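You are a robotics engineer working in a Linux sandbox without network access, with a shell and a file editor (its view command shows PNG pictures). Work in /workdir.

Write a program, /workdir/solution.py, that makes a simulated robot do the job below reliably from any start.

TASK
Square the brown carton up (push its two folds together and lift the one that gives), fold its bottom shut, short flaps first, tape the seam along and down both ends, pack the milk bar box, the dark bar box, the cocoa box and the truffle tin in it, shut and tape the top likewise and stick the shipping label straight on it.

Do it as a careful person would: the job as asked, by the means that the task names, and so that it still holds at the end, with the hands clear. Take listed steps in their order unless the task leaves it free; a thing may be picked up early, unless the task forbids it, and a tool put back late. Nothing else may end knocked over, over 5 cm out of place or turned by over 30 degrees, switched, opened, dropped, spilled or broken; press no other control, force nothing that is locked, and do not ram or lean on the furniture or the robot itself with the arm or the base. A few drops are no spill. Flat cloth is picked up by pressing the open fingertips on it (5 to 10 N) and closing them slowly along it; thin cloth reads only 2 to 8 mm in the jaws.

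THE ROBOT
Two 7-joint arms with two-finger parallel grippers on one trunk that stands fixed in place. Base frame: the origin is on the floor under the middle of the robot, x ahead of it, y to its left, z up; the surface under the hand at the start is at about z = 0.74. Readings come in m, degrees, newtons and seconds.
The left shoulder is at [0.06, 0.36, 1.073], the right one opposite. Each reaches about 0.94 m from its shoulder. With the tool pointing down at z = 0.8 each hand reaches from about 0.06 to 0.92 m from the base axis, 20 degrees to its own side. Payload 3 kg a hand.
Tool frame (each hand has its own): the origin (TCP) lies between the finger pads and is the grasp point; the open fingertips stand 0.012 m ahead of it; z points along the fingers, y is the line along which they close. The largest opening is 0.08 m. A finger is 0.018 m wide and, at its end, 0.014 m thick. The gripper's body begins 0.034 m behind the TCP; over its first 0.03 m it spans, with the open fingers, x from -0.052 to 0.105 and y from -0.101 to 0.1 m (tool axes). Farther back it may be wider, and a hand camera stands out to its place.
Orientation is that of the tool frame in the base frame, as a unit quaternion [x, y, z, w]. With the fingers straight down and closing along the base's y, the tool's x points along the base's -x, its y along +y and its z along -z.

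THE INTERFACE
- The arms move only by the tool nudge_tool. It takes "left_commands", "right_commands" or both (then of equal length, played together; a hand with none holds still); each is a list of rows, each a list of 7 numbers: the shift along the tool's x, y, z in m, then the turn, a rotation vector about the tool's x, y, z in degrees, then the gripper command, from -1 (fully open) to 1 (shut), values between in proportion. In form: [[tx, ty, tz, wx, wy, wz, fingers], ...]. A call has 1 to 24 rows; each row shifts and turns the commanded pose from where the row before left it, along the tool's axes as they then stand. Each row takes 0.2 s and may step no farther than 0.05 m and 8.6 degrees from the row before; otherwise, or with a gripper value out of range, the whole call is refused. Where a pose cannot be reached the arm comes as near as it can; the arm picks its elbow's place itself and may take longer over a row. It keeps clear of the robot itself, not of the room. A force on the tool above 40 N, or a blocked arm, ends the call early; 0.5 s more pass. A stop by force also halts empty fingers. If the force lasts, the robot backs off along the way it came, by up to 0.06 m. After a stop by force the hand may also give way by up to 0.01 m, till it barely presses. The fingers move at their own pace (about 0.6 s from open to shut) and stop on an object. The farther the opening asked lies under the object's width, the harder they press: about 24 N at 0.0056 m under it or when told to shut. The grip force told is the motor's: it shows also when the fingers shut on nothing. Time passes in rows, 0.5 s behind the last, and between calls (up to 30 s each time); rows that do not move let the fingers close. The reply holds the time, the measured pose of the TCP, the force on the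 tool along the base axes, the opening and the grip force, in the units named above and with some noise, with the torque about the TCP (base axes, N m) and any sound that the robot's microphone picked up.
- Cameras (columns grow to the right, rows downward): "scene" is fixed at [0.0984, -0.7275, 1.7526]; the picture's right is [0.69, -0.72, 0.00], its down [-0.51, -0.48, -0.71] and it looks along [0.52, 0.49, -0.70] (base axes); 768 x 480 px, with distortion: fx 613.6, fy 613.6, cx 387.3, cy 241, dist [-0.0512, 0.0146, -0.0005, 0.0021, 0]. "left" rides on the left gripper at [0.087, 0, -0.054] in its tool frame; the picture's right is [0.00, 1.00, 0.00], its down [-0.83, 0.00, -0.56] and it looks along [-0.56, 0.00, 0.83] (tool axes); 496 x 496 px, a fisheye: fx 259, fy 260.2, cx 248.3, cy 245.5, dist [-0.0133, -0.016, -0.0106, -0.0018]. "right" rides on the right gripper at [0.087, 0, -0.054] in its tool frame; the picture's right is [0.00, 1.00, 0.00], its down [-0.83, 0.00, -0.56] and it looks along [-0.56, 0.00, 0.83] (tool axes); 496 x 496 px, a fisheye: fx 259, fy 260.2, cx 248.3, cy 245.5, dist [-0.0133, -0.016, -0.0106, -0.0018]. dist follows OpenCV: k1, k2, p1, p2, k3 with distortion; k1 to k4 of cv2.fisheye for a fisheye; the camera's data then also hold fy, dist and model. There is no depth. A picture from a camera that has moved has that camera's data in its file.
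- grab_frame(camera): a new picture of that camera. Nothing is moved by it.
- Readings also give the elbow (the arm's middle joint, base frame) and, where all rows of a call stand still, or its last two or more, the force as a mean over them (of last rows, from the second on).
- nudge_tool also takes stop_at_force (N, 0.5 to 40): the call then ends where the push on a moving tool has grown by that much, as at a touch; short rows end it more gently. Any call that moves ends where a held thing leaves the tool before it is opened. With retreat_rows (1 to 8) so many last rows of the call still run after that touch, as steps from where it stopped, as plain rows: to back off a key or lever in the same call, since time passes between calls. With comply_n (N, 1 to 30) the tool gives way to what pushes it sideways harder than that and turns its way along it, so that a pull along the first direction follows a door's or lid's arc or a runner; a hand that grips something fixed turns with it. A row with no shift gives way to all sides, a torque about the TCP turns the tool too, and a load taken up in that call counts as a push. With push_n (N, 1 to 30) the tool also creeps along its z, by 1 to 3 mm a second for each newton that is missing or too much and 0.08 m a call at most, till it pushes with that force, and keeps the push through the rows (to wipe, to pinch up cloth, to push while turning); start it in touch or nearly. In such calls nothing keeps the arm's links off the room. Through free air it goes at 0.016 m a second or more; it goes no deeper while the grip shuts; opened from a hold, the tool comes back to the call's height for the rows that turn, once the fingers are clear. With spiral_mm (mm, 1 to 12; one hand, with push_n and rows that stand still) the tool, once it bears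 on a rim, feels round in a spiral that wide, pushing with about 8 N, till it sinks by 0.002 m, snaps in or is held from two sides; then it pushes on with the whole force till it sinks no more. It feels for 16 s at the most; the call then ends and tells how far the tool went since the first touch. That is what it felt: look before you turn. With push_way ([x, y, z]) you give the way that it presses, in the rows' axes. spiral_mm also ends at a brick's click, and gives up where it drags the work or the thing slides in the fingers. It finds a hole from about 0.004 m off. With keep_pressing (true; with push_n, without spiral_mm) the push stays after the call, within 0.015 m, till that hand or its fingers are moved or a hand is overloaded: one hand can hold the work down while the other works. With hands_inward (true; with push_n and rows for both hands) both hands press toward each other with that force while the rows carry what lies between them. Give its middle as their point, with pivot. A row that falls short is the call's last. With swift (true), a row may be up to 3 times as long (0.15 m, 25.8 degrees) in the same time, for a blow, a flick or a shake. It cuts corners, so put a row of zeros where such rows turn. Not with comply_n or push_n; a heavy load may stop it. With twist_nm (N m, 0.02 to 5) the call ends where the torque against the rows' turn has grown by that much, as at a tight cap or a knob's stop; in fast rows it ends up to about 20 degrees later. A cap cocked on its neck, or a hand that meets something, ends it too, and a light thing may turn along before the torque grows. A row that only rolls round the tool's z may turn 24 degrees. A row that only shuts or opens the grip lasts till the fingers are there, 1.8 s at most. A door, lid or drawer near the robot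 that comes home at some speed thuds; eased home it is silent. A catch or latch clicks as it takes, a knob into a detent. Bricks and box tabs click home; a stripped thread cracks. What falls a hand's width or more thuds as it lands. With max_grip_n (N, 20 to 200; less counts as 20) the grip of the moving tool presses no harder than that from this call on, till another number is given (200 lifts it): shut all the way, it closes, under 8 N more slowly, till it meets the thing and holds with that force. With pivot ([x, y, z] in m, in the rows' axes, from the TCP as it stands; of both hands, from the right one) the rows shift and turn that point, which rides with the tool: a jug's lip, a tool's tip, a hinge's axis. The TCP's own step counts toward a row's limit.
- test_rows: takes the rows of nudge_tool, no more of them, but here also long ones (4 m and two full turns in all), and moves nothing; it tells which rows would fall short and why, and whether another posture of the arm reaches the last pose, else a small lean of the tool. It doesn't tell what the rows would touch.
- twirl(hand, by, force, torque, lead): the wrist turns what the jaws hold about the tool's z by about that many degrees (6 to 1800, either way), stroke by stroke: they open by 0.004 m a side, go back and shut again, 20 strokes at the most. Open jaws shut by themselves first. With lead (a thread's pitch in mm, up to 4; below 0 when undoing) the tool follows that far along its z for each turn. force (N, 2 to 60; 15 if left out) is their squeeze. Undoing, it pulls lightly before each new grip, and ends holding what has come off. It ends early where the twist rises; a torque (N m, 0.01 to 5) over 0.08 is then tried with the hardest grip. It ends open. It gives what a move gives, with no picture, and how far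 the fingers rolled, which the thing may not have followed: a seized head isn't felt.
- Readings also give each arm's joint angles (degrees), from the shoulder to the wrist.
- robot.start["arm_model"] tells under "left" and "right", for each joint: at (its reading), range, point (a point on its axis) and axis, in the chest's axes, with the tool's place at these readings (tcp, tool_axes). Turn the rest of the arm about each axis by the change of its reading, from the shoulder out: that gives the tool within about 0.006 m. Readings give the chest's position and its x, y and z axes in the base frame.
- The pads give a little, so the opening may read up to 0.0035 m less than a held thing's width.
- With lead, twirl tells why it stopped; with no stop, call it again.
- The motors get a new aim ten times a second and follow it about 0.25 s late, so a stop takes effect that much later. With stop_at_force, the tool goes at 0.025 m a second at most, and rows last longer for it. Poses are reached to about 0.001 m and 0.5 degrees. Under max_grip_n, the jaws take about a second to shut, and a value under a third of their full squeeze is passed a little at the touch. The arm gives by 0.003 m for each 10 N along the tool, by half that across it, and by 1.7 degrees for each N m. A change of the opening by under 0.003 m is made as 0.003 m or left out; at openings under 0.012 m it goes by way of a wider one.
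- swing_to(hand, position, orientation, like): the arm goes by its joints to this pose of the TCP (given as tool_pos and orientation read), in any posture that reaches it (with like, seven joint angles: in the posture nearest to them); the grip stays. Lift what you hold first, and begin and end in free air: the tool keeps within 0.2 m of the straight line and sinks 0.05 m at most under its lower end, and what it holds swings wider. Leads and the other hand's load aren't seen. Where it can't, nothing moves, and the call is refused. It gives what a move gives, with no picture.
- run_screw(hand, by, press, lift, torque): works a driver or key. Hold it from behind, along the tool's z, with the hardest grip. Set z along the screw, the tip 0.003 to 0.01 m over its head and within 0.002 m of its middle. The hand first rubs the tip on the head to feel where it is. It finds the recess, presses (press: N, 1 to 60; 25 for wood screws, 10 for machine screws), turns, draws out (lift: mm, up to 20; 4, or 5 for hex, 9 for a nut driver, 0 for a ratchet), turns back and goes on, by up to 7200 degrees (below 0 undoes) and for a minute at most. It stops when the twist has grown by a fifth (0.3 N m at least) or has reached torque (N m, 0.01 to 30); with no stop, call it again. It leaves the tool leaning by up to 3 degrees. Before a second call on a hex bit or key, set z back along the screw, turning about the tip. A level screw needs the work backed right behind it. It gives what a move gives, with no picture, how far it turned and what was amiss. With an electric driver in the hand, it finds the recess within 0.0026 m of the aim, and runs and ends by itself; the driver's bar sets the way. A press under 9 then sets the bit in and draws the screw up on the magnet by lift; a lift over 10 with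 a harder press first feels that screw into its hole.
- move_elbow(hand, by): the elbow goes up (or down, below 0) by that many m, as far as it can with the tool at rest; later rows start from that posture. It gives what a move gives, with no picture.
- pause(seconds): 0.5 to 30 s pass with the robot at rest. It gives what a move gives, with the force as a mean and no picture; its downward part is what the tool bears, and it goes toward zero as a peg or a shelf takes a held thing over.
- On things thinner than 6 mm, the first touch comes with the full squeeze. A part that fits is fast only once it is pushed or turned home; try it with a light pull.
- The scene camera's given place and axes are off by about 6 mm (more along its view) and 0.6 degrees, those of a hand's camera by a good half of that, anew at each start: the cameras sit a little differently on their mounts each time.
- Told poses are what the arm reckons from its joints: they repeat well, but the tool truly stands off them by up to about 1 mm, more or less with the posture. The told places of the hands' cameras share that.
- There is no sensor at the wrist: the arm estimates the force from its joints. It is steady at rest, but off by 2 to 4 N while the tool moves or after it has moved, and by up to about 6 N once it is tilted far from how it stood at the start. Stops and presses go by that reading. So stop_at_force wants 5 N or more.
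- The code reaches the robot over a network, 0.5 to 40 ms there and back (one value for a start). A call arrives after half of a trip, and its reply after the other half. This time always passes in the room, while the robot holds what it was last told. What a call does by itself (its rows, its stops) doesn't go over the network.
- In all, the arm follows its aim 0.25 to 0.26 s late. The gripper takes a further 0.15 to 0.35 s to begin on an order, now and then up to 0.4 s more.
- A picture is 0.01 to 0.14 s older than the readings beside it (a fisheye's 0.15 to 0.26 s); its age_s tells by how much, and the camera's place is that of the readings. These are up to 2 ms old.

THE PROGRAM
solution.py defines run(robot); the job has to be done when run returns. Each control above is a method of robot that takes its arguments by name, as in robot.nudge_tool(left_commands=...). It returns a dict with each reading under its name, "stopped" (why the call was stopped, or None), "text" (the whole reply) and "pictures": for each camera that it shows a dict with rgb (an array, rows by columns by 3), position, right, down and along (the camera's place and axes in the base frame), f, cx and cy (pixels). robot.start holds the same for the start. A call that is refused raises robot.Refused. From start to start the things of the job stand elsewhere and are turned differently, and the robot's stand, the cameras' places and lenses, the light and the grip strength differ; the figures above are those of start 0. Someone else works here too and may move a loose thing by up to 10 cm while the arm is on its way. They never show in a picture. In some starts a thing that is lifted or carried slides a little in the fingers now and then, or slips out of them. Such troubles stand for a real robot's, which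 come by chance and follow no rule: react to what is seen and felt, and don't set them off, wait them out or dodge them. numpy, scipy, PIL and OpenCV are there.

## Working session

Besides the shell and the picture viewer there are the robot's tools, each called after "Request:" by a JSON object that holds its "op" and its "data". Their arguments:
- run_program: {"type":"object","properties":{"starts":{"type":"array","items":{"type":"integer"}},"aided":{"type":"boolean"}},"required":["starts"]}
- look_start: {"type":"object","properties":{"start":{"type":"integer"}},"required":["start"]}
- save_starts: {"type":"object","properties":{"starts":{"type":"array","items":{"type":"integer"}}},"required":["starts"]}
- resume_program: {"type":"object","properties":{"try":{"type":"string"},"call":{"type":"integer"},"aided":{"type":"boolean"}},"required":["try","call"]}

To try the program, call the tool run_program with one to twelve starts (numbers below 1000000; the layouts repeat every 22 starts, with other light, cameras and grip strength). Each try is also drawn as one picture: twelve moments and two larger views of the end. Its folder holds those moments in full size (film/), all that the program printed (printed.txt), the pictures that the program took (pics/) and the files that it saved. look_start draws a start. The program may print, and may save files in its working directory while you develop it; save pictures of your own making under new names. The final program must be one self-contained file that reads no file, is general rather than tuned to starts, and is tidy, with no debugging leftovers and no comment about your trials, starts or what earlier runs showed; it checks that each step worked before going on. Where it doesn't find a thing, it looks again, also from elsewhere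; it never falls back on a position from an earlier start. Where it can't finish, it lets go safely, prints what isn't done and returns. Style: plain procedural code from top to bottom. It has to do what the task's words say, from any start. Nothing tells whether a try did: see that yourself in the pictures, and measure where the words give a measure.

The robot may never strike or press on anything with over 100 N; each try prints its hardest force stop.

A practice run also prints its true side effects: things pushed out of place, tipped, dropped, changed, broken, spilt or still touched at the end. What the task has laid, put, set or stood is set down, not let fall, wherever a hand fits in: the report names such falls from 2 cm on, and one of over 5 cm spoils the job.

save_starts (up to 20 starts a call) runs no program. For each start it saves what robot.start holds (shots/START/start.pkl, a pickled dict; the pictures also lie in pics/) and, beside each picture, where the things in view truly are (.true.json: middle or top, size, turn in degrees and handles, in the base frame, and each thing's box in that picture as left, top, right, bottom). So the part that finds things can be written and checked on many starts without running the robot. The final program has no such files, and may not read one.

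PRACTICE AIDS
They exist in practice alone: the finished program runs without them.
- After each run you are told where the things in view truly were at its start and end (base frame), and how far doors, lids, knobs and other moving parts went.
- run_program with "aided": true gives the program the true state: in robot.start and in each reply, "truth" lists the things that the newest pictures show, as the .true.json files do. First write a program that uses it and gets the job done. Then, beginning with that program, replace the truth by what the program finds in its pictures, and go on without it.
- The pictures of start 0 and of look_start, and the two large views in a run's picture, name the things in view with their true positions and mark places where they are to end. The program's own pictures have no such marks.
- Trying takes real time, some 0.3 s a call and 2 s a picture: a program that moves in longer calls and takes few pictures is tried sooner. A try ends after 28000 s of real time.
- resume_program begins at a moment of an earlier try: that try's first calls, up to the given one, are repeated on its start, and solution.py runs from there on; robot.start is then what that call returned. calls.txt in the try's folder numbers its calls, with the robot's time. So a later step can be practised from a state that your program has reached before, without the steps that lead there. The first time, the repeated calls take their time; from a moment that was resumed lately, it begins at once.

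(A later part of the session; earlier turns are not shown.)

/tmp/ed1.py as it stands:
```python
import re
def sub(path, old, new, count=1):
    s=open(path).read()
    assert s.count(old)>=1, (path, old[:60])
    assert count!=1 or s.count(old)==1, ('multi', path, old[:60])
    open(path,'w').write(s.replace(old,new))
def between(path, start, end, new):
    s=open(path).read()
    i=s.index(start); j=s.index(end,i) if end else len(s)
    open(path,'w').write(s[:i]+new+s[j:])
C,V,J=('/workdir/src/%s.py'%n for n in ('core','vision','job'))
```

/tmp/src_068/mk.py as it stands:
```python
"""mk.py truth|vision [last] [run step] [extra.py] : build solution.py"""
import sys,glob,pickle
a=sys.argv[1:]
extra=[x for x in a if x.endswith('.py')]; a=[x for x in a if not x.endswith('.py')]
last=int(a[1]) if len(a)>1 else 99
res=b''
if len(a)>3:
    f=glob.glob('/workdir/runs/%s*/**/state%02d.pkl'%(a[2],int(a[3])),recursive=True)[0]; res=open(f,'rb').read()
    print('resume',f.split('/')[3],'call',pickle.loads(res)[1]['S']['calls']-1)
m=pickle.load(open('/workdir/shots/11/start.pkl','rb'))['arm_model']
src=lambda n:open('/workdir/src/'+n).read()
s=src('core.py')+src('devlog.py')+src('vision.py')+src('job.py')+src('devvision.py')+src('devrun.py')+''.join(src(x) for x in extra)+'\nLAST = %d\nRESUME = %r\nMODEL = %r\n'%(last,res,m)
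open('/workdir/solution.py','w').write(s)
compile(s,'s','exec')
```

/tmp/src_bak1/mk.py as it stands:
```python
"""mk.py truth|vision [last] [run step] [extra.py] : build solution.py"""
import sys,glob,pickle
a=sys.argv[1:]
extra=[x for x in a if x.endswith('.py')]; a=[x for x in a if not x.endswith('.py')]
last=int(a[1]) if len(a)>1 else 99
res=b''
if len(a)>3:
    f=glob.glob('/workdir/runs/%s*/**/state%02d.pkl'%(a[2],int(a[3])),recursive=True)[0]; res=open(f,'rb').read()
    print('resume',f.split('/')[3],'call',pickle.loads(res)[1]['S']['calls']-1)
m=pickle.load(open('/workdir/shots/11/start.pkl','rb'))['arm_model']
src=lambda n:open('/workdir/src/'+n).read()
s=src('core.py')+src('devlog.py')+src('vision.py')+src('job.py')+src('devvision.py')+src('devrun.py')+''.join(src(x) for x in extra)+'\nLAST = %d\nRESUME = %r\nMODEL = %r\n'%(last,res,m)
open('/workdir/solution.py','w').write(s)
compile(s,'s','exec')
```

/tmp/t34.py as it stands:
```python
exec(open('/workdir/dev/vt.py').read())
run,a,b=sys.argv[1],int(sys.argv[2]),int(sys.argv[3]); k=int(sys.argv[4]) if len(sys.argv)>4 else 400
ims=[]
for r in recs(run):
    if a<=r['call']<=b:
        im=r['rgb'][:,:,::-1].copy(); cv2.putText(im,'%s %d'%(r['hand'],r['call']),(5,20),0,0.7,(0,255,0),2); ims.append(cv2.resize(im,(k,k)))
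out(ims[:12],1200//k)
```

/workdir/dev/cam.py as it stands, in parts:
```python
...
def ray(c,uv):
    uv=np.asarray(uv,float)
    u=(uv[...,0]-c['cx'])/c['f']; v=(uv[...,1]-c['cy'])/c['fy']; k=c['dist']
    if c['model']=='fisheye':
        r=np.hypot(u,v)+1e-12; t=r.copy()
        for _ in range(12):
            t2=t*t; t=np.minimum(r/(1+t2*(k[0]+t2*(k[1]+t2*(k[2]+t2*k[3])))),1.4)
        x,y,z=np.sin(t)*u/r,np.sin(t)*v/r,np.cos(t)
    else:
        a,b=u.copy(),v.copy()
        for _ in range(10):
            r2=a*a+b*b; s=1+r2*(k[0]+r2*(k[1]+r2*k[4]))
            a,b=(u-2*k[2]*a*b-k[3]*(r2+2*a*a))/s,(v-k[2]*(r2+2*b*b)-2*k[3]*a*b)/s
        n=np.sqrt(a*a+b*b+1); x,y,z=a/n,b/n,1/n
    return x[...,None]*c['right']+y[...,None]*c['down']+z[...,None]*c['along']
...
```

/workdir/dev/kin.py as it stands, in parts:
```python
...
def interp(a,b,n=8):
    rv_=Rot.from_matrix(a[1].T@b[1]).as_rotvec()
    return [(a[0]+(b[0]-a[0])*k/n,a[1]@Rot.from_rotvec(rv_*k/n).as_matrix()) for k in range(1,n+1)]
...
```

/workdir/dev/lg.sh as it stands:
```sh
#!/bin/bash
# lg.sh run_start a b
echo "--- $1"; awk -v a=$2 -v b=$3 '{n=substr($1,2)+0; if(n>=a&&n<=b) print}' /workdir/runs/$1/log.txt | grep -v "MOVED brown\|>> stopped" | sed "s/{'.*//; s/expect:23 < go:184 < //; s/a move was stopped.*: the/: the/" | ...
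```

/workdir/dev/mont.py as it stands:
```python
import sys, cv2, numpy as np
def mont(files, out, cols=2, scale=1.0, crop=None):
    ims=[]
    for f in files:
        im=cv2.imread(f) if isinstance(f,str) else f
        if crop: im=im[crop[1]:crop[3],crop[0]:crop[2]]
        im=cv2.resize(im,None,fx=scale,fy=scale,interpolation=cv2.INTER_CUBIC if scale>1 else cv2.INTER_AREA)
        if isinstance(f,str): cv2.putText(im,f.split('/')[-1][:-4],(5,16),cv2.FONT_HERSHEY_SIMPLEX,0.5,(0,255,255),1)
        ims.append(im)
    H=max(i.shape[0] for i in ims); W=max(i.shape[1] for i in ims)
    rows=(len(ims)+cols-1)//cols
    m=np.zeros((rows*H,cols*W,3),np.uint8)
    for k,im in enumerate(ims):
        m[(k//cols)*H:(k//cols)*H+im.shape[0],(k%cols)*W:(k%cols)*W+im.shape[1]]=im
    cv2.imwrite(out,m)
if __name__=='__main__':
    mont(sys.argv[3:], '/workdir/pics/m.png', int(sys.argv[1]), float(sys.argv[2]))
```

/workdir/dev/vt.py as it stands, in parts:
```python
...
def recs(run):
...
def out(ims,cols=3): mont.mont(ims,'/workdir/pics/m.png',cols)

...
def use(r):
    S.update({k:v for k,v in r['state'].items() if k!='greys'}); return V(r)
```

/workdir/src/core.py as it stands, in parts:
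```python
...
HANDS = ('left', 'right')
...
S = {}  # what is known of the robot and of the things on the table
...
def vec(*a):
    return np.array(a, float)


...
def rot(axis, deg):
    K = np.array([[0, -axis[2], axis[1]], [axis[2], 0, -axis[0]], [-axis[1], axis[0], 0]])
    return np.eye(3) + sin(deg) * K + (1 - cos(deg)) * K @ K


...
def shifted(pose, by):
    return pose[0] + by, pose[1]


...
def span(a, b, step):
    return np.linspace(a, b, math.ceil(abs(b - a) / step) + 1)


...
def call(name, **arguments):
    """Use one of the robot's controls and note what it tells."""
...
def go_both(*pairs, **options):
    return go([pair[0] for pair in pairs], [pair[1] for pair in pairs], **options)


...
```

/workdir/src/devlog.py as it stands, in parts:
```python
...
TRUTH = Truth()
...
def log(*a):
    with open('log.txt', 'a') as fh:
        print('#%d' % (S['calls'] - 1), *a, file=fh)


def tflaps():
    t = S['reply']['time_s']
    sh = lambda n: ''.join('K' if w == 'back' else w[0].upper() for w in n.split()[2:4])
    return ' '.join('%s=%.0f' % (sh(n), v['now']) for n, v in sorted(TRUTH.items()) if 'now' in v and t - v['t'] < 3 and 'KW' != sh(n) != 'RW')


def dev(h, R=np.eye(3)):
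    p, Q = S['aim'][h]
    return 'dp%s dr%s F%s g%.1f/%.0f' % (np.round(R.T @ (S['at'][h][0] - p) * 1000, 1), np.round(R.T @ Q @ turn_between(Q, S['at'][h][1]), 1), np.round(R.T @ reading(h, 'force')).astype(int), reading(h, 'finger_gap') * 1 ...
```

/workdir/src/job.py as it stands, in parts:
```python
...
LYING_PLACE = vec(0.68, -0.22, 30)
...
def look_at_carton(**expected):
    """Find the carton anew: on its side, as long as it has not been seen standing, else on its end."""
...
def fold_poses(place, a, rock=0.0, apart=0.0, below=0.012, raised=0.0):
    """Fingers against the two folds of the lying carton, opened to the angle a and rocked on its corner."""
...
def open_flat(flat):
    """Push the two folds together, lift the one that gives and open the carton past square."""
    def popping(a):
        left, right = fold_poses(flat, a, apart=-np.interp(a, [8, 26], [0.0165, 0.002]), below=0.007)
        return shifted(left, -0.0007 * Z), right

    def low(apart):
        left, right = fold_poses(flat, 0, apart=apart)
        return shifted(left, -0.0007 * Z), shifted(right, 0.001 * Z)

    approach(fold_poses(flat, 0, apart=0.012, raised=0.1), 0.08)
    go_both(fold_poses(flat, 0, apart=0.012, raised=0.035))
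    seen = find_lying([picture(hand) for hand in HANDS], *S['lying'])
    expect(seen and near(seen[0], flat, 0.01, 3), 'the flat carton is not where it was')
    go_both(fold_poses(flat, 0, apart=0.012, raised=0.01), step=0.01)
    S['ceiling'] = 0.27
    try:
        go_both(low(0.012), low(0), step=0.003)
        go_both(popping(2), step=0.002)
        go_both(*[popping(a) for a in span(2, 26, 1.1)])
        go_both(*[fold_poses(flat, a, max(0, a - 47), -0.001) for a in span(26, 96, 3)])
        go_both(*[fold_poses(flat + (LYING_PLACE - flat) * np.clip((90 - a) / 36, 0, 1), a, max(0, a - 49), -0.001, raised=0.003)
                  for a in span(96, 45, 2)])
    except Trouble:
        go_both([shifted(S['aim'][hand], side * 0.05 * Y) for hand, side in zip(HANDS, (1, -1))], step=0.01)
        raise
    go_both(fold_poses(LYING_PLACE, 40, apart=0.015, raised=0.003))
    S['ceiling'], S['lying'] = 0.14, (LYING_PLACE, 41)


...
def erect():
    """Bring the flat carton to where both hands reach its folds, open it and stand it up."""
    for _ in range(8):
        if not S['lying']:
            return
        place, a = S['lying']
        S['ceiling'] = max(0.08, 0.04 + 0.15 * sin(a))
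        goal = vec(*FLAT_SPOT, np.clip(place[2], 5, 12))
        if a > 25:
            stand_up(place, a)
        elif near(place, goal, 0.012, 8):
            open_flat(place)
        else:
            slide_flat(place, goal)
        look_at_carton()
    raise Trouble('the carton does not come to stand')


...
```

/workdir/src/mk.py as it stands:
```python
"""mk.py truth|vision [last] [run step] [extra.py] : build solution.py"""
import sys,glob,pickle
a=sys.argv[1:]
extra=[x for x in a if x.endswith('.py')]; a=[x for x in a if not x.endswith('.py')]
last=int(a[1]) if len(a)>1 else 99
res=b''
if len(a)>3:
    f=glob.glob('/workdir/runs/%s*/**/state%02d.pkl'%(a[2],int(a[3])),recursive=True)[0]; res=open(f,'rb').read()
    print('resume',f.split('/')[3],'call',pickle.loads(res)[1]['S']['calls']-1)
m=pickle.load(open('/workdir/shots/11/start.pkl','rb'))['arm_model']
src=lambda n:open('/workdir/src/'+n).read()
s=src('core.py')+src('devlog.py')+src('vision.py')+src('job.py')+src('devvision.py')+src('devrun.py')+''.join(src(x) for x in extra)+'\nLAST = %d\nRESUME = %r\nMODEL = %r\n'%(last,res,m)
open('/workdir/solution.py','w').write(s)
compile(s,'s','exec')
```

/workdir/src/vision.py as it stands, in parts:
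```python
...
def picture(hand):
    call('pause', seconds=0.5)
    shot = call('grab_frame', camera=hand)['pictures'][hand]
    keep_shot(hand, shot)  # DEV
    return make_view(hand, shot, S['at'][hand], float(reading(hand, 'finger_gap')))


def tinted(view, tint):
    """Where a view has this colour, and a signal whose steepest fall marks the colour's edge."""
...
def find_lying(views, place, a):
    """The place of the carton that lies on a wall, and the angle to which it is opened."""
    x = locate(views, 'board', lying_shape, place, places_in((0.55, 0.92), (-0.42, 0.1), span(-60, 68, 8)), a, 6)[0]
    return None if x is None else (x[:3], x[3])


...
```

```bash
cd /workdir; cat > src/x6.py <<'EOF'


def erect():
    flat = vec(0.645, -0.206, 9.0)
    flat = find_lying([picture(hand) for hand in HANDS], flat, 2)[0]
    S['aim'] = dict(S['at'])
    F = rot(Z, flat[2])
    def lg(tag):
        call('grab_frame', camera='scene')
        log(tag, 'L', dev('left', F)[:-7], 'R', dev('right', F)[:-7], 'LW', TRUTH['brown carton left wall']['now'], 'tilt', TRUTH['brown carton']['tilt'], TRUTH['brown carton']['centre'])

    def opening(a):
        squeeze, below = np.interp(a, [8, 20, 40, 60], [0.0165, 0.009, 0.006, 0.001]), np.interp(a, [26, 45], [0.007, 0.012])
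        left, right = fold_poses(flat, a, max(0, a - 47), -squeeze, below)
        return shifted(left, -0.0007 * Z), right

    def low(apart):
        left, right = fold_poses(flat, 0, apart=apart)
        return shifted(left, -0.0007 * Z), shifted(right, 0.001 * Z)
    go_both(fold_poses(flat, 0, apart=0.012, raised=0.01), step=0.01)
    go_both(low(0.012), low(0), step=0.003); lg('low')
    go_both(opening(2), step=0.002); lg('pop')
    for a in span(2, 26, 6)[1:]:
        go_both(*[opening(a - k) for k in (5,4,3,2,1,0)]); lg('a%.0f' % a)
    for a in span(26, 96, 5)[1:]:
        go_both(opening(a - 2.5), opening(a)); lg('a%.0f' % a)
    for a in span(96, 46, 10)[1:]:
        go_both(*[fold_poses(flat + (LYING_PLACE - flat) * np.clip((90 - b) / 36, 0, 1), b, max(0, b - 49), -0.001, raised=0.003) for b in a + vec(8,6,4,2,0)]); lg('b%.0f' % a)
    go_both(fold_poses(LYING_PLACE, 40, apart=0.015, raised=0.003)); lg('end')
EOF
python3 src/mk.py vision 3 078_start7 2 x6.py
```

```text
resume 078_start7 call 61
```

Request:
{"op": "resume_program", "data": {"try": "078_start7", "call": 82, "aided": true}}

```text
start 7: the program ran to its end; ended at 171 s after 57 calls; force stops 0; side effects: pk carton left is still touched; pk carton left bottom is still touched; pk carton left top is still touched; picture: runs/080_start7/film.png
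truly, at the start (base frame, m): brown carton middle [0.66, -0.052, 0.742], turned -94.0 degrees; milk bar box middle [0.664, 0.132, 0.758], turned 174.0 degrees; brown carton inside top [0.616, -0.049, 0.818], turned -94.0 degrees; dark bar box middle [0.644, 0.29, 0.758], turned 138.0 degrees; cocoa box middle [0.781, 0.165, 0.758], turned -86.0 degrees; truffle tin middle [0.908, 0.221, 0.758], turned 83.0 degrees; shipping label middle [0.891, 0.073, 0.815], turned -84.0 degrees; brown carton back wall middle [0.649, -0.202, 0.751], turned to 178.0 degrees (shut 90.0, open 0.0); brown carton back bottom flap middle [0.561, -0.196, 0.751], turned to 0.0 degrees (shut 90.0, open 0.0); brown carton back top flap middle [0.738, -0.208, 0.751], turned to 0.0 degrees (shut 90.0, open 0.0); brown carton left wall middle [0.663, -0.017, 0.748], turned to 2.0 degrees (shut 90.0, open 0.0); brown carton front bottom flap middle [0.572, -0.046, 0.742], turned to 0.0 degrees (shut 90.0, open 0.0); brown carton front top flap middle [0.749, -0.059, 0.742], turned to 0.0 degrees (shut 90.0, open 0.0); brown carton left bottom flap middle [0.578, -0.011, 0.748], turned to 0.0 degrees (shut 90.0, open 0.0); brown carton left top flap middle [0.747, -0.023, 0.748], turned to 0.0 degrees (shut 90.0, open 0.0); label feeder middle [0.917, 0.076, 0.777], turned -84.0 degrees
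truly, at the end (base frame, m): brown carton middle [0.647, -0.193, 0.742], turned -73.0 degrees; milk bar box middle [0.664, 0.132, 0.758], turned 174.0 degrees; dark bar box middle [0.644, 0.29, 0.758], turned 138.0 degrees; cocoa box middle [0.781, 0.165, 0.758], turned -86.0 degrees; truffle tin middle [0.908, 0.221, 0.758], turned 83.0 degrees; shipping label middle [0.891, 0.073, 0.815], turned -84.0 degrees; brown carton left wall middle [0.636, -0.159, 0.748], turned to 2.0 degrees (shut 90.0, open 0.0); brown carton left bottom flap middle [0.555, -0.185, 0.748], turned to 0.2 degrees (shut 90.0, open 0.0); brown carton left top flap middle [0.717, -0.134, 0.748], turned to 0.3 degrees (shut 90.0, open 0.0); brown carton front bottom flap middle [0.562, -0.219, 0.742], turned to 0.1 degrees (shut 90.0, open 0.0); brown carton front top flap middle [0.732, -0.166, 0.742], turned to 0.0 degrees (shut 90.0, open 0.0); brown carton right top flap middle [0.784, -0.343, 0.744], turned to -0.0 degrees (shut 90.0, open 0.0); brown carton right wall middle [0.703, -0.369, 0.744], turned to 2.0 degrees (shut 90.0, open 0.0); brown carton back top flap middle [0.777, -0.309, 0.751], turned to 0.0 degrees (shut 90.0, open 0.0); brown carton back wall middle [0.692, -0.336, 0.751], turned to 178.0 degrees (shut 90.0, open 0.0); red tape gun middle [0.781, -0.63, 0.769], turned 0.0 degrees
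truly, parts that move: brown carton back wall turns from 90 (shut) to 0 (open) degrees: 178 at the start, 84.9 to 178 on the way, 178 at the end; brown carton back bottom flap turns from 90 (shut) to 0 (open) degrees: 0 at the start, 0 to 0 on the way, 0 at the end; brown carton back top flap turns from 90 (shut) to 0 (open) degrees: 0 at the start, 0 to 0 on the way, 0 at the end; brown carton left wall turns from 90 (shut) to 0 (open) degrees: 2 at the start, 2 to 95.1 on the way, 2 at the end; brown carton front bottom flap turns from 90 (shut) to 0 (open) degrees: 0 at the start, 0 to 0.1 on the way, 0.1 at the end; brown carton front top flap turns from 90 (shut) to 0 (open) degrees: 0 at the start, 0 to 0.1 on the way, 0 at the end; brown carton left bottom flap turns from 90 (shut) to 0 (open) degrees: 0 at the start, 0 to 0.2 on the way, 0.2 at the end; brown carton left top flap turns from 90 (shut) to 0 (open) degrees: 0 at the start, 0 to 0.6 on the way, 0.3 at the end
The carton is packed, taped and labelled.
```

```bash
cd /workdir; cat runs/080*/log.txt
```

```text
#61 === step 2 opening the carton t=134
#61 MOVED brown carton [0.66, -0.052, 0.742] -94.0 [0.645, -0.206, 0.742] -81.0
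#65 lying (0.645 -0.206 9) e(0.2 -0.2 0.0) q0.83 a2
#68 low L dp[0.1 0.6 0.4] dr[ 0.   0.  -0.1] F[1 4 3]  R dp[0.5 0.1 0.7] dr[ 0.   0.3 -0. ] F[ 2 -1  0]  LW 2.0 tilt 0 [0.645, -0.206, 0.742]
#70 pop L dp[ 6.6 13.3  0.6] dr[ 1.1  0.  -0.3] F[ 1 32 11]  R dp[ -2.1 -16.8   2.7] dr[-0.9  0.3 -0.4] F[  2 -31  -1]  LW 2.7 tilt 0 [0.645, -0.208, 0.742]
#72 a8 L dp[ 6.  13.4  0.5] dr[ 1.1  0.  -0.2] F[ 2 32 11]  R dp[ -1.7 -16.2   3.4] dr[-0.9  0.1 -0.2] F[  2 -30   1]  LW 9.0 tilt 0 [0.645, -0.208, 0.742]
#74 a14 L dp[4.5 9.3 0.5] dr[ 0.6 -0.  -0.2] F[ 3 20  6]  R dp[ -0.4 -10.8   3.6] dr[-0.7 -0.   0. ] F[  0 -22   3]  LW 17.7 tilt 0 [0.644, -0.208, 0.742]
#76 a20 L dp[2.7 5.6 0.6] dr[ 0.3 -0.   0. ] F[ 3 14  5]  R dp[-0.4 -6.   2.7] dr[-0.4  0.1  0.2] F[  0 -13   2]  LW 23.5 tilt 0 [0.643, -0.208, 0.742]
#78 a26 L dp[2.4 4.4 0.6] dr[ 0.2 -0.  -0.1] F[ 2 11  4]  R dp[ 0.1 -4.5  2.5] dr[-0.5  0.2  0.3] F[ -1 -10   1]  LW 29.6 tilt 0 [0.643, -0.208, 0.742]
#80 a31 L dp[2.3 3.4 0.5] dr[ 0.2 -0.  -0.1] F[3 8 4]  R dp[ 0.2 -4.   2.3] dr[-0.3  0.3  0.3] F[ 1 -9  2]  LW 33.9 tilt 0 [0.643, -0.208, 0.742]
#82 a36 L dp[2.1 2.5 0.5] dr[ 0.   0.  -0.2] F[3 6 3]  R dp[ 0.1 -4.2  1.4] dr[-0.3  0.3  0.3] F[ 0 -7  1]  LW 38.0 tilt 0 [0.643, -0.208, 0.742]
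#84 a41 L dp[1.3 2.3 0.4] dr[0. 0. 0.] F[3 4 2]  R dp[ 0.2 -3.4  1.6] dr[-0.3  0.3  0.3] F[ 1 -7  2]  LW 42.7 tilt 0 [0.642, -0.208, 0.742]
#86 a46 L dp[1.1 1.3 0.3] dr[0. 0. 0.] F[2 4 4]  R dp[ 0.1 -2.7  1.7] dr[-0.3  0.3  0.2] F[ 0 -7  2]  LW 47.2 tilt 0 [0.642, -0.208, 0.742]
#88 a51 L dp[ 0.3  2.4 -1.4] dr[0.1 0.1 0. ] F[ 1  4 -1]  R dp[ 0.4 -1.5  0.4] dr[-0.2  0.3  0. ] F[ 1 -5 -1]  LW 50.8 tilt 4 [0.641, -0.206, 0.749]
#90 a56 L dp[ 0.2  2.3 -1.8] dr[0.2 0.1 0. ] F[ 1  5 -1]  R dp[ 0.1 -0.9  0.2] dr[-0.2  0.3  0. ] F[ 1 -4 -1]  LW 54.3 tilt 8 [0.641, -0.206, 0.759]
#92 a61 L dp[ 0.2  2.7 -1.4] dr[0.2 0.1 0. ] F[2 4 0]  R dp[-0.1 -0.9  0.3] dr[-0.2  0.3  0. ] F[ 1 -4 -1]  LW 58.2 tilt 13 [0.641, -0.207, 0.769]
#94 a66 L dp[ 0.5  2.4 -0.8] dr[0.1 0.1 0.2] F[ 2  3 -1]  R dp[-0.1 -0.8  0.2] dr[-0.2  0.3  0. ] F[ 1 -4 -1]  LW 63.8 tilt 18 [0.642, -0.21, 0.778]
#96 a71 L dp[ 0.2  2.3 -1.2] dr[ 0.1  0.1 -0. ] F[0 4 0]  R dp[-0.1 -0.7  0.3] dr[-0.2  0.3  0. ] F[ 1 -4 -1]  LW 68.9 tilt 23 [0.641, -0.213, 0.785]
#98 a76 L dp[ 0.6  2.2 -0.7] dr[0.1 0.1 0. ] F[ 0  4 -1]  R dp[-0.1 -0.6  0.5] dr[-0.2  0.3  0. ] F[ 1 -4 -1]  LW 74.2 tilt 28 [0.642, -0.218, 0.794]
#100 a81 L dp[-0.1  2.5 -0.7] dr[0.1 0.1 0. ] F[1 3 1]  R dp[ 0.1 -0.5  0.6] dr[-0.2  0.3  0. ] F[ 0 -3 -1]  LW 79.4 tilt 33 [0.643, -0.222, 0.802]
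#102 a86 L dp[0.2 1.5 0.1] dr[0. 0. 0.] F[0 3 1]  R dp[ 0.2 -0.2  0.7] dr[-0.2  0.1  0. ] F[ 1 -3 -2]  LW 85.2 tilt 38 [0.645, -0.229, 0.809]
#104 a91 L dp[-0.5  2.  -0. ] dr[0. 0. 0.] F[1 3 0]  R dp[ 0.2 -0.2  1.1] dr[-0.2  0.1  0. ] F[ 1 -3 -2]  LW 90.3 tilt 43 [0.645, -0.235, 0.816]
#106 a96 L dp[ 0.1  2.7 -0.2] dr[ 0.2 -0.   0.2] F[2 6 1]  R dp[ 1.2 -1.7  2. ] dr[ 0.2 -0.   0. ] F[ 0 -4  2]  LW 95.1 tilt 48 [0.647, -0.241, 0.822]
#108 b86 L dp[0.  1.7 0.1] dr[ 0.   0.  -0.2] F[1 2 1]  R dp[ 0.8 -0.4  0.5] dr[-0.2  0.1 -0.2] F[ 0 -2  0]  LW 85.0 tilt 37 [0.649, -0.227, 0.808]
#110 b76 L dp[0.1 2.3 0.1] dr[-0.1 -0.1  0.1] F[0 1 1]  R dp[ 0.3 -0.7  0.6] dr[ 0.1  0.4 -0.2] F[ 0 -2  0]  LW 72.5 tilt 24 [0.657, -0.22, 0.787]
#112 b66 L dp[-0.2  1.3 -0.7] dr[-0.2 -0.  -0.1] F[0 0 2]  R dp[0.2 0.6 0.8] dr[-0.2  0.2 -0.2] F[ 1 -2 -1]  LW 37.0 tilt 0 [0.655, -0.207, 0.742]
#114 b56 L dp[ 0.2  0.9 -0.3] dr[-0.1  0.1  0. ] F[0 1 1]  R dp[ 0.4  0.1 -0.2] dr[-0.2  0.3 -0.2] F[ 1 -1  0]  LW 35.2 tilt 0 [0.655, -0.207, 0.742]
#116 b46 L dp[0.4 0.1 4.4] dr[-0.4  0.2 -0.3] F[-1  1  9]  R dp[ 0.  -0.   0.3] dr[-0.3  0.4 -0.3] F[1 1 0]  LW 2.0 tilt 0 [0.654, -0.204, 0.742]
#116 MOVED brown carton [0.654, -0.204, 0.742] -73.0 [0.647, -0.193, 0.742] -73.0
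#118 end L dp[ 0.4 -1.8  4.4] dr[-0.8  0.2 -0.1] F[ 2 -3  8]  R dp[1.1 0.1 1.1] dr[-0.1  0.4 -0.3] F[0 0 0]  LW 2.0 tilt 0 [0.647, -0.193, 0.742]
#118 === step 3 squaring it up t=171
```

```bash
cd /workdir; dev/lg.sh 078_start7 60 200 | cut -c1-220; for d in runs/074_* runs/078_*; do echo $d $(awk '/=== step 2/,/=== step 3/' $d/log.txt | grep -o "lying.* a[0-9]*" | grep -o "a[0-9]*$" | tr '\n' ' '); done
```

```text
--- 078_start7
#61 lying (0.660 -0.052 -4) e(-0.3 0.6 -0.0) q0.99 a3
#61 === step 2 opening the carton t=104
#67 drag dp[0.5 0.9 3.1] dr[ 0.2 -0.2 -0.2] F[0 3 5] g80.1/0 0.0098
#75 lying (0.645 -0.206 9) e(-0.2 -0.1 -0.0) q0.96 a2
#82 lying (0.646 -0.205 9) e(0.2 0.8 0.1) q0.72 a2
#99 lying (0.660 -0.199 27) e(0.7 -1.4 0.0) q0.96 a8
#105 drag dp[0.7 0.2 3. ] dr[0.2 0.  0. ] F[3 0 5] g79.7/0 0.0098
#113 lying (0.649 -0.208 13) e(0.3 -0.8 -0.4) q0.97 a6
#120 lying (0.650 -0.208 13) e(0.7 -0.8 -0.3) q0.89 a5
#137 lying (0.661 -0.198 27) e(1.3 -1.2 -0.2) q0.98 a9
#143 drag dp[0.5 1.1 2.7] dr[-0.2 -0.   0.1] F[4 1 5] g79.7/0 0.0098
#151 lying (0.647 -0.206 14) e(0.6 -0.6 -0.2) q0.96 a7
#158 lying (0.648 -0.206 14) e(1.0 0.0 -0.0) q0.87 a6
#175 lying (0.636 -0.179 14) e(0.6 -1.0 -0.4) q0.98 a6
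#181 drag dp[0.8 2.  2.8] dr[ 0.2  0.  -0.1] F[1 3 6] g80.1/0 0.0099
#189 lying (0.651 -0.207 12) e(-0.4 -0.9 0.0) q0.96 a6
#196 lying (0.651 -0.208 12) e(0.2 -1.3 0.1) q0.75 a6
runs/074_start1 a2 a2 a2 a41
runs/074_start11 a2 a3 a42
runs/074_start12 a2 a2 a2 a2
runs/074_start13 a3 a3 a42
runs/074_start15 a1 a2 a41
runs/074_start16 a3 a3 a42
runs/074_start17 a2 a2 a42
runs/074_start18 a2 a3 a42
runs/074_start19 a3 a3 a41
runs/074_start3 a2 a2 a41
runs/074_start4 a2 a2 a42
runs/074_start6 a2 a2 a42
runs/078_start10 a2 a3 a37
runs/078_start11 a2 a2 a3 a38
runs/078_start12 a2 a2 a38
runs/078_start13 a2 a2 a3 a38
runs/078_start14 a2 a2 a38
runs/078_start15 a2 a2 a2 a38
runs/078_start16 a3 a5 a38
runs/078_start2 a3 a2 a38
runs/078_start4 a2 a2 a2 a38
runs/078_start5 a2 a2 a38
runs/078_start7 a2 a2 a8 a6 a5 a9 a7 a6 a6 a6 a6 a39 a39
runs/078_start9 a2 a2 a38
```

```bash
cd /workdir; cp -r src /tmp/src_bak2; cat > /tmp/e1.py <<'EOF'
exec(open('/tmp/ed1.py').read())
sub(J,'''    def popping(a):
        left, right = fold_poses(flat, a, apart=-np.interp(a, [8, 26], [0.0165, 0.002]), below=0.007)
        return shifted(left, -0.0007 * Z), right

''','''    def opening(a):
        squeeze, below = np.interp(a, [8, 20, 40, 60], [0.0165, 0.009, 0.006, 0.002]), np.interp(a, [26, 45], [0.007, 0.012])
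        left, right = fold_poses(flat, a, max(0, a - 47), -squeeze, below)
        return shifted(left, -0.0007 * Z), right

    def easing(a):
        place = flat + (LYING_PLACE - flat) * min((96 - a) / 24, 1)
        return fold_poses(place, a, max(0, a - 49), np.interp(a, [45, 56], [0.015, -0.002]), raised=np.interp(a, [66, 72], [0.001, 0.003]))

''')
between(J,"        go_both(popping(2), step=0.002)","    except Trouble:\n        go_both([shifted",'''        go_both(opening(2), step=0.002)
        go_both(*[opening(a) for a in np.r_[span(2, 26, 1.1), span(29, 96, 3)]])
        go_both(*[easing(a) for a in np.r_[span(96, 72, 1.5), span(70, 45, 2)]])
''')
sub(J,"    go_both(fold_poses(LYING_PLACE, 40, apart=0.015, raised=0.003))\n","")
sub(J,"    for _ in range(8):\n        if not S['lying']:","    for _ in range(12):\n        if not S['lying']:")
EOF
python3 /tmp/e1.py; cat > src/x6.py <<'EOF'


def erect():
    flat = vec(0.645, -0.206, 9.0)
    flat = find_lying([picture(hand) for hand in HANDS], flat, 2)[0]
    S['aim'] = dict(S['at']); S['lying'] = flat, 2
    open_flat(flat)
    call('grab_frame', camera='scene'); log(tflaps(), TRUTH['brown carton'], dev('left'), dev('right'))
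    look_at_carton()
EOF
python3 src/mk.py vision 3 078_start7 2 x6.py
```

```text
resume 078_start7 call 61
```

Request:
{"op": "resume_program", "data": {"try": "078_start7", "call": 82, "aided": true}}

```text
start 7: the program ran to its end; ended at 174 s after 27 calls; force stops 0; side effects: none; picture: runs/081_start7/film.png
truly, at the start (base frame, m): brown carton middle [0.66, -0.052, 0.742], turned -94.0 degrees; milk bar box middle [0.664, 0.132, 0.758], turned 174.0 degrees; brown carton inside top [0.616, -0.049, 0.818], turned -94.0 degrees; dark bar box middle [0.644, 0.29, 0.758], turned 138.0 degrees; cocoa box middle [0.781, 0.165, 0.758], turned -86.0 degrees; truffle tin middle [0.908, 0.221, 0.758], turned 83.0 degrees; shipping label middle [0.891, 0.073, 0.815], turned -84.0 degrees; brown carton back wall middle [0.649, -0.202, 0.751], turned to 178.0 degrees (shut 90.0, open 0.0); brown carton back bottom flap middle [0.561, -0.196, 0.751], turned to 0.0 degrees (shut 90.0, open 0.0); brown carton back top flap middle [0.738, -0.208, 0.751], turned to 0.0 degrees (shut 90.0, open 0.0); brown carton left wall middle [0.663, -0.017, 0.748], turned to 2.0 degrees (shut 90.0, open 0.0); brown carton front bottom flap middle [0.572, -0.046, 0.742], turned to 0.0 degrees (shut 90.0, open 0.0); brown carton front top flap middle [0.749, -0.059, 0.742], turned to 0.0 degrees (shut 90.0, open 0.0); brown carton left bottom flap middle [0.578, -0.011, 0.748], turned to 0.0 degrees (shut 90.0, open 0.0); brown carton left top flap middle [0.747, -0.023, 0.748], turned to 0.0 degrees (shut 90.0, open 0.0); label feeder middle [0.917, 0.076, 0.777], turned -84.0 degrees
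truly, at the end (base frame, m): brown carton middle [0.675, -0.223, 0.742], turned -60.0 degrees; milk bar box middle [0.664, 0.132, 0.758], turned 174.0 degrees; brown carton inside top [0.637, -0.245, 0.818], turned -60.0 degrees; dark bar box middle [0.644, 0.29, 0.758], turned 138.0 degrees; cocoa box middle [0.781, 0.165, 0.758], turned -86.0 degrees; truffle tin middle [0.908, 0.221, 0.758], turned 83.0 degrees; shipping label middle [0.891, 0.073, 0.815], turned -84.0 degrees; brown carton back bottom flap middle [0.659, -0.37, 0.837], turned to 0.0 degrees (shut 90.0, open 0.0); brown carton left bottom flap middle [0.576, -0.221, 0.791], turned to 0.0 degrees (shut 90.0, open 0.0); brown carton back wall middle [0.736, -0.325, 0.837], turned to 142.6 degrees (shut 90.0, open 0.0); brown carton left wall middle [0.649, -0.178, 0.791], turned to 37.4 degrees (shut 90.0, open 0.0); brown carton right bottom flap middle [0.689, -0.413, 0.788], turned to 0.0 degrees (shut 90.0, open 0.0); brown carton left top flap middle [0.722, -0.135, 0.791], turned to 0.1 degrees (shut 90.0, open 0.0); brown carton front bottom flap middle [0.599, -0.268, 0.742], turned to 0.1 degrees (shut 90.0, open 0.0); brown carton back top flap middle [0.812, -0.28, 0.837], turned to 0.0 degrees (shut 90.0, open 0.0); brown carton front top flap middle [0.752, -0.178, 0.742], turned to 0.0 degrees (shut 90.0, open 0.0)
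truly, parts that move: brown carton back wall turns from 90 (shut) to 0 (open) degrees: 178 at the start, 83.9 to 178 on the way, 142.6 at the end; brown carton back bottom flap turns from 90 (shut) to 0 (open) degrees: 0 at the start, 0 to 0 on the way, 0 at the end; brown carton back top flap turns from 90 (shut) to 0 (open) degrees: 0 at the start, 0 to 0 on the way, 0 at the end; brown carton left wall turns from 90 (shut) to 0 (open) degrees: 2 at the start, 2 to 96.1 on the way, 37.4 at the end; brown carton front bottom flap turns from 90 (shut) to 0 (open) degrees: 0 at the start, 0 to 0.1 on the way, 0.1 at the end; brown carton front top flap turns from 90 (shut) to 0 (open) degrees: 0 at the start, 0 to 0 on the way, 0 at the end; brown carton left bottom flap turns from 90 (shut) to 0 (open) degrees: 0 at the start, 0 to 0 on the way, 0 at the end; brown carton left top flap turns from 90 (shut) to 0 (open) degrees: 0 at the start, 0 to 0.1 on the way, 0.1 at the end
The carton is packed, taped and labelled.
```

```bash
cd /workdir; cat runs/081*/log.txt | cut -c1-400
```

```text
#61 === step 2 opening the carton t=134
#61 MOVED brown carton [0.66, -0.052, 0.742] -94.0 [0.645, -0.206, 0.742] -81.0
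#65 lying (0.645 -0.206 9) e(0.1 -0.1 0.0) q0.84 a2
#72 lying (0.646 -0.206 9) e(0.2 0.2 0.1) q0.88 a2
#80 KB=0 KT=0 FT=0 LB=0 LT=0 LW=37 RB=0 RT=-0 {'name': 'brown carton', 'centre': [0.675, -0.223, 0.742], 'size': [0.22, 0.101, 0.004], 'yaw': -60.0, 'tilt': 0, 'foot_top_z': [0.74, 0.743], 't': 164.8} dp[-0.2 -0.2  1. ] dr[0.  0.  0.2] F[0 1 0] g80.1/0 dp[ 0.1 -0.7  0.9] dr[ 0.2  0.  -0.3] F[ 0  0 -1] g80.1/0
#88 lying (0.675 -0.223 30) e(-0.1 0.3 0.4) q0.97 a38
#88 === step 3 squaring it up t=174
```

```bash
cd /workdir; for d in runs/068_* runs/069_* runs/074_* runs/078_*; do [ -f $d/log.txt ] && grep -h "TROUBLE" $d/log.txt | grep -i "left the tool\|slip\|slid" | sed "s|^|$(basename $d) |" | sed 's/ < attempt.*: / : /; s/:[0-9]*//g; s/TROUBLE expect < //' | cut -c1-170; done
```

```text
069_start10 #561 go < go_one < take_gun < tape_seam  the held thing left the tool; the commanded pose is now the measured one
069_start4 #426 go < go_one < travel < stow < pack  the held thing left the tool; the commanded pose is now the measured one
069_start4 #550 go < go_one < roll_on < tape_seam  the held thing left the tool; the commanded pose is now the measured one
074_start11 #423 go < go_one < travel < stow < pack  the held thing left the tool; the commanded pose is now the measured one
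074_start13 #532 go < go_one < take_gun < tape_seam  the held thing left the tool; the commanded pose is now the measured one
074_start15 #36 go < rise < take_good < move_good < <genexpr> < make_room  the held thing left the tool; the commanded pose is now the measured one
074_start15 #529 check_gun < tape_seam < attempt the tape gun has slid in the jaws
074_start16 #178 go < go_one < travel < tape_seam  the held thing left the tool; the commanded pose is now the measured one
074_start4 #38 go < go_one < set_down < move_good < <genexpr> < make_room  the held thing left the tool; the commanded pose is now the measured one
074_start4 #563 go < go_one < set_down < lay_gun < tape_seam  the held thing left the tool; the commanded pose is now the measured one
078_start11 #210 go < go_one < carry_gun < run_tape < tape_seam  the held thing left the tool; the commanded pose is now the measured one
078_start11 #375 go < rise < take_good < pack  the held thing left the tool; the commanded pose is now the measured one
078_start11 #459 go < rise < take_good < pack  the held thing left the tool; the commanded pose is now the measured one
078_start13 #64 go < rise < take_good < move_good < <genexpr> < make_room  the held thing left the tool; the commanded pose is now the measured one
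078_start15 #562 go < go_one < carry_gun < lay_gun < tape_seam  the held thing left the tool; the commanded pose is now the measured one
078_start16 #180 go < go_one < take_gun < tape_seam  the held thing left the tool; the commanded pose is now the measured one
078_start2 #501 go < go_one < carry_gun < run_tape < tape_seam  the held thing left the tool; the commanded pose is now the measured one
078_start4 #214 go < go_one < carry_gun < run_tape < tape_seam  the held thing left the tool; the commanded pose is now the measured one
078_start4 #297 go < go_one < carry_gun < lay_gun < tape_seam  the held thing left the tool; the commanded pose is now the measured one
078_start4 #525 go < go_one < travel < stow < pack  the held thing left the tool; the commanded pose is now the measured one
078_start5 #320 go < rise < take_good < pack  the held thing left the tool; the commanded pose is now the measured one
078_start5 #435 go < go_one < travel < stow < pack  the held thing left the tool; the commanded pose is now the measured one
078_start5 #540 go < go_one < carry_gun < run_tape < tape_seam  the held thing left the tool; the commanded pose is now the measured one
078_start7 #308 go < go_one < carry_gun < run_tape < tape_seam  the held thing left the tool; the commanded pose is now the measured one
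```

```bash
cd /workdir; dev/lg.sh 078_start2 495 560 | cut -c1-330; cat dev/vt.py; python3 /tmp/t34.py 078_start2 500 545 330
```

```text
--- 078_start2
#497 gun hover [ 1.7 -0.8 -0.2] q0.96
#499 gun grip dp[ 0.1  0.2 -0.2] dr[ 0.1 -0.1  0.3] F[0 0 2] g21.9/37
#501 TROUBLE go_one:194 < carry_gun:1182 < run_tape:1242 < tape_seam:1294 < attempt:1739 : the held thing left the tool; the commanded pose is now the measured one
#501 dp[0.2 0.  0.3] dr[ 0.1  0.1 -0.3] F[1 0 0] g80.0/0 [ 18  10  24 104  -4  59  -1] dp[0. 0. 0.] dr[0. 0. 0.] F[ 0 -1  2] g0.0/27 [-42  39  26  91  42  62  33]
#502 KB=90 KT=51 FB=90 FT=46 LB=90 LT=89 LW=87 RT=89 
#512 box (0.684 -0.198 -19) e(-2.1 0.5 0.1) q0.84 a93 [84 79 49 46] true a87 [89, 89, 51, 46]
#516 gun NOT SEEN q0.62
#519 gun NOT SEEN q0.62
#522 gun NOT SEEN q0.62
#525 gun NOT SEEN q0.62
#528 gun NOT SEEN q0.62
#531 gun NOT SEEN q0.62
#534 gun NOT SEEN q0.62
#537 gun NOT SEEN q0.62
#537 TROUBLE peer:798 < look_at_gun:1074 < take_gun:1164 < tape_seam:1292 < attempt:1739 the tape gun is not to be seen
#537 dp[-0.2  0.6  0.2] dr[-0.  -0.1  0. ] F[-1  2 -2] g80.0/0 [ 17   9  24 105  -3  58  -2] dp[0.1 0.1 0.1] dr[0. 0. 0.] F[ 0 -2  1] g80.0/0 [ -61   39   48   93  -27   29 -186]
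#538 KB=90 KT=51 FT=46 LT=89 LW=87 RT=89 
#543 swing right [ 0.538 -0.345  1.099] [-51 -24  46 132  27  61 -63] [  0 -16   0 133   6  57 -48]
#548 box (0.684 -0.198 -19) e(-2.3 0.4 0.0) q0.86 a93 [83 79 49 45] true a87 [89, 89, 51, 46]
#552 gun NOT SEEN q0.62
#555 gun NOT SEEN q0.62
#558 gun NOT SEEN q0.62
"""vision test harness"""
import sys,pickle,glob,time,numpy as np,cv2
sys.path.insert(0,'/workdir/dev')
import mont
src=lambda n:open('/workdir/src/'+n).read()
G=globals(); exec(compile(src('core.py')+src('vision.py')+src('job.py'),'v','exec'),G)
from scipy.ndimage import map_coordinates
np.set_printoptions(precision=3,suppress=True,linewidth=170)
log=lambda *a:None
def recs(run):
    out=[]
    with open(glob.glob('/workdir/runs/%s*/rec.pkl'%run)[0],'rb') as f:
        while True:
            try: out.append(pickle.load(f))
            except EOFError: break
    S['greys']={}
    for r in out:
        if r['hand'] not in S['greys']: use(r)
    return out
def reset(): S['mounts']={h:(np.zeros(3),np.eye(3)) for h in HANDS}
reset()
def V(v): return make_view(v['hand'],v,v['tool'],v['jaws'])
def show(view,solids,tint,k=3,size=None,reach=3):
    px=project(view,np.vstack(solids)); c=((px.min(0)+px.max(0))/2); r=(size or (px.max(0)-px.min(0)).max()/2+14)
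    k=400/(2*r); M=np.array([[k,0,200-k*c[0]],[0,k,200-k*c[1]]])
    im=np.clip(view['rgb']*120,0,255).astype(np.uint8)[:,:,::-1].copy()
    im[view['free']==0]//=2
    im=cv2.warpAffine(im,M,(400,400),flags=cv2.INTER_CUBIC)
    mix,n,t,tot=match_edges(view,tint,solids,reach); at=project(view,mix@np.vstack(solids))
    for s in solids:
        l=s[rim(view,s)]; l=(l[:,None]+(np.roll(l,-1,0)-l)[:,None]*np.linspace(0,0.8,5)[:,None]).reshape(-1,3)
        cv2.polylines(im,[np.round((project(view,l)@M[:,:2].T+M[:,2])*16).astype(np.int32)],True,(255,255,0),1,cv2.LINE_AA,4)
    for p in t@M[:,:2].T+M[:,2]: cv2.circle(im,tuple(np.round(p*16).astype(int).tolist()),20,(255,0,255),-1,cv2.LINE_AA,4)
    return im
def out(ims,cols=3): mont.mont(ims,'/workdir/pics/m.png',cols)

def tfl(T,floored):
    n=['right top','left top','back top','front top'] if floored else ['left bottom','right bottom','back bottom','front bottom']
    return np.array([T.get('brown carton %s flap'%x,{}).get('now',np.nan) for x in n])

def use(r):
    S.update({k:v for k,v in r['state'].items() if k!='greys'}); return V(r)
```

View /workdir/pics/m.png

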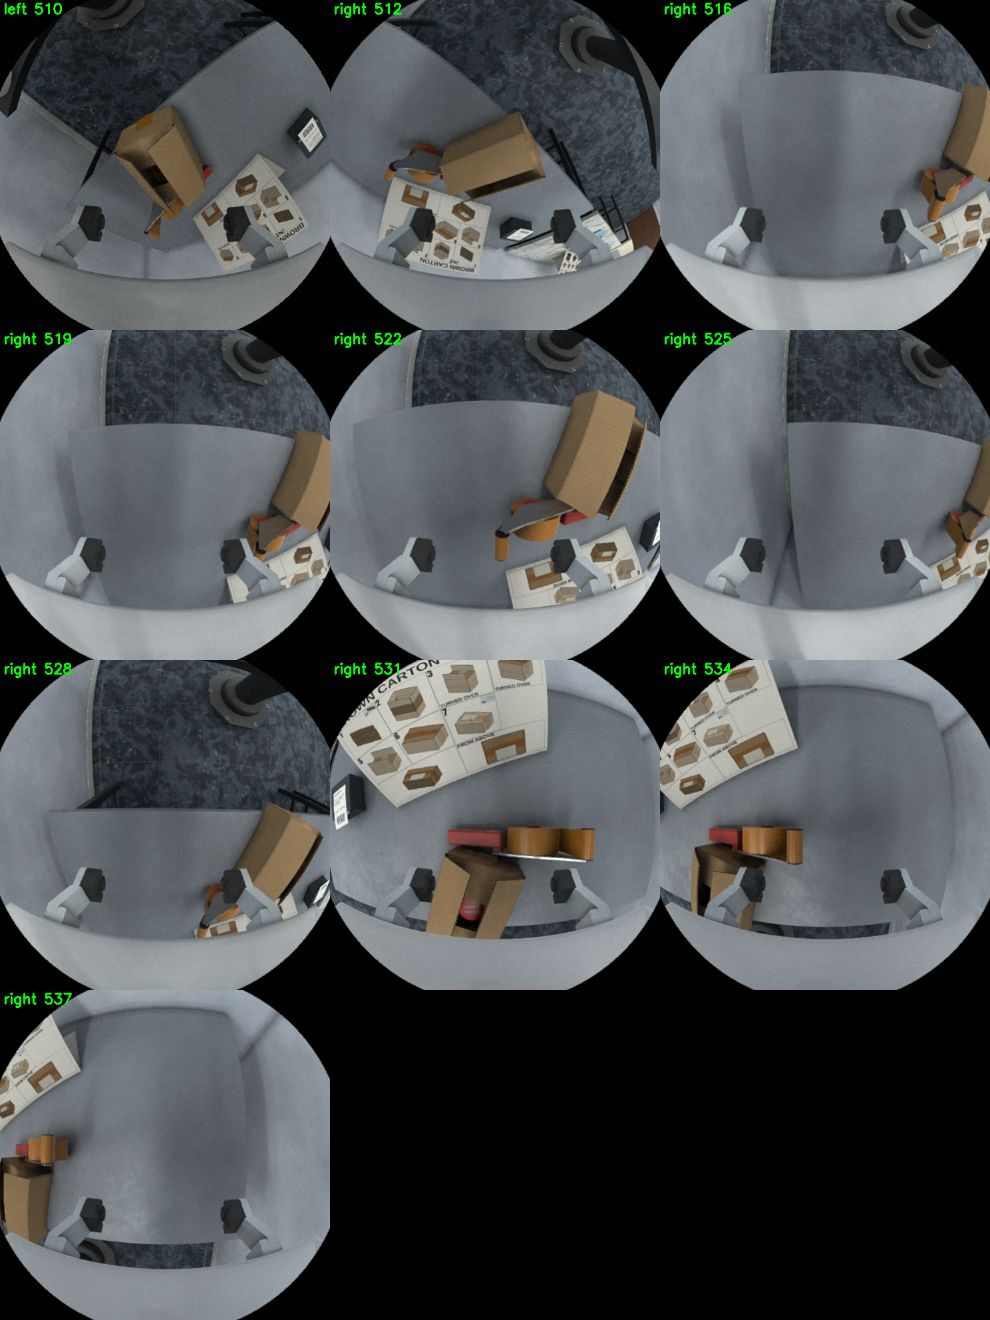

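```bash
cd /workdir; cat > /tmp/t40.py <<'EOF'
import sys; sys.path.insert(0,'/workdir/dev')
exec(open('/workdir/dev/vt.py').read())
R=[r for r in recs('078_start2') if 514<r['call']<540]
ims=[]
for r in R:
    v=use(r); rgb=cv2.GaussianBlur(v['rgb'],(0,0),0.8)
    a,b=np.moveaxis(-np.diff(np.log(rgb+0.05)),2,0)
    im=np.zeros(rgb.shape,np.uint8)
    im[tinted(v,'board')[0]>0]=(90,90,90); im[tinted(v,'orange')[0]>0]=(0,128,255); im[(tinted(v,'orange')[0]>0)&(np.hypot(a,b)>0.75)]=(0,255,255); im[tinted(v,'red')[0]>0]=(0,0,255)
    ims.append(cv2.resize(im,(330,330)))
out(ims,4)
EOF
python3 /tmp/t40.py
```

```text
(no output)
```

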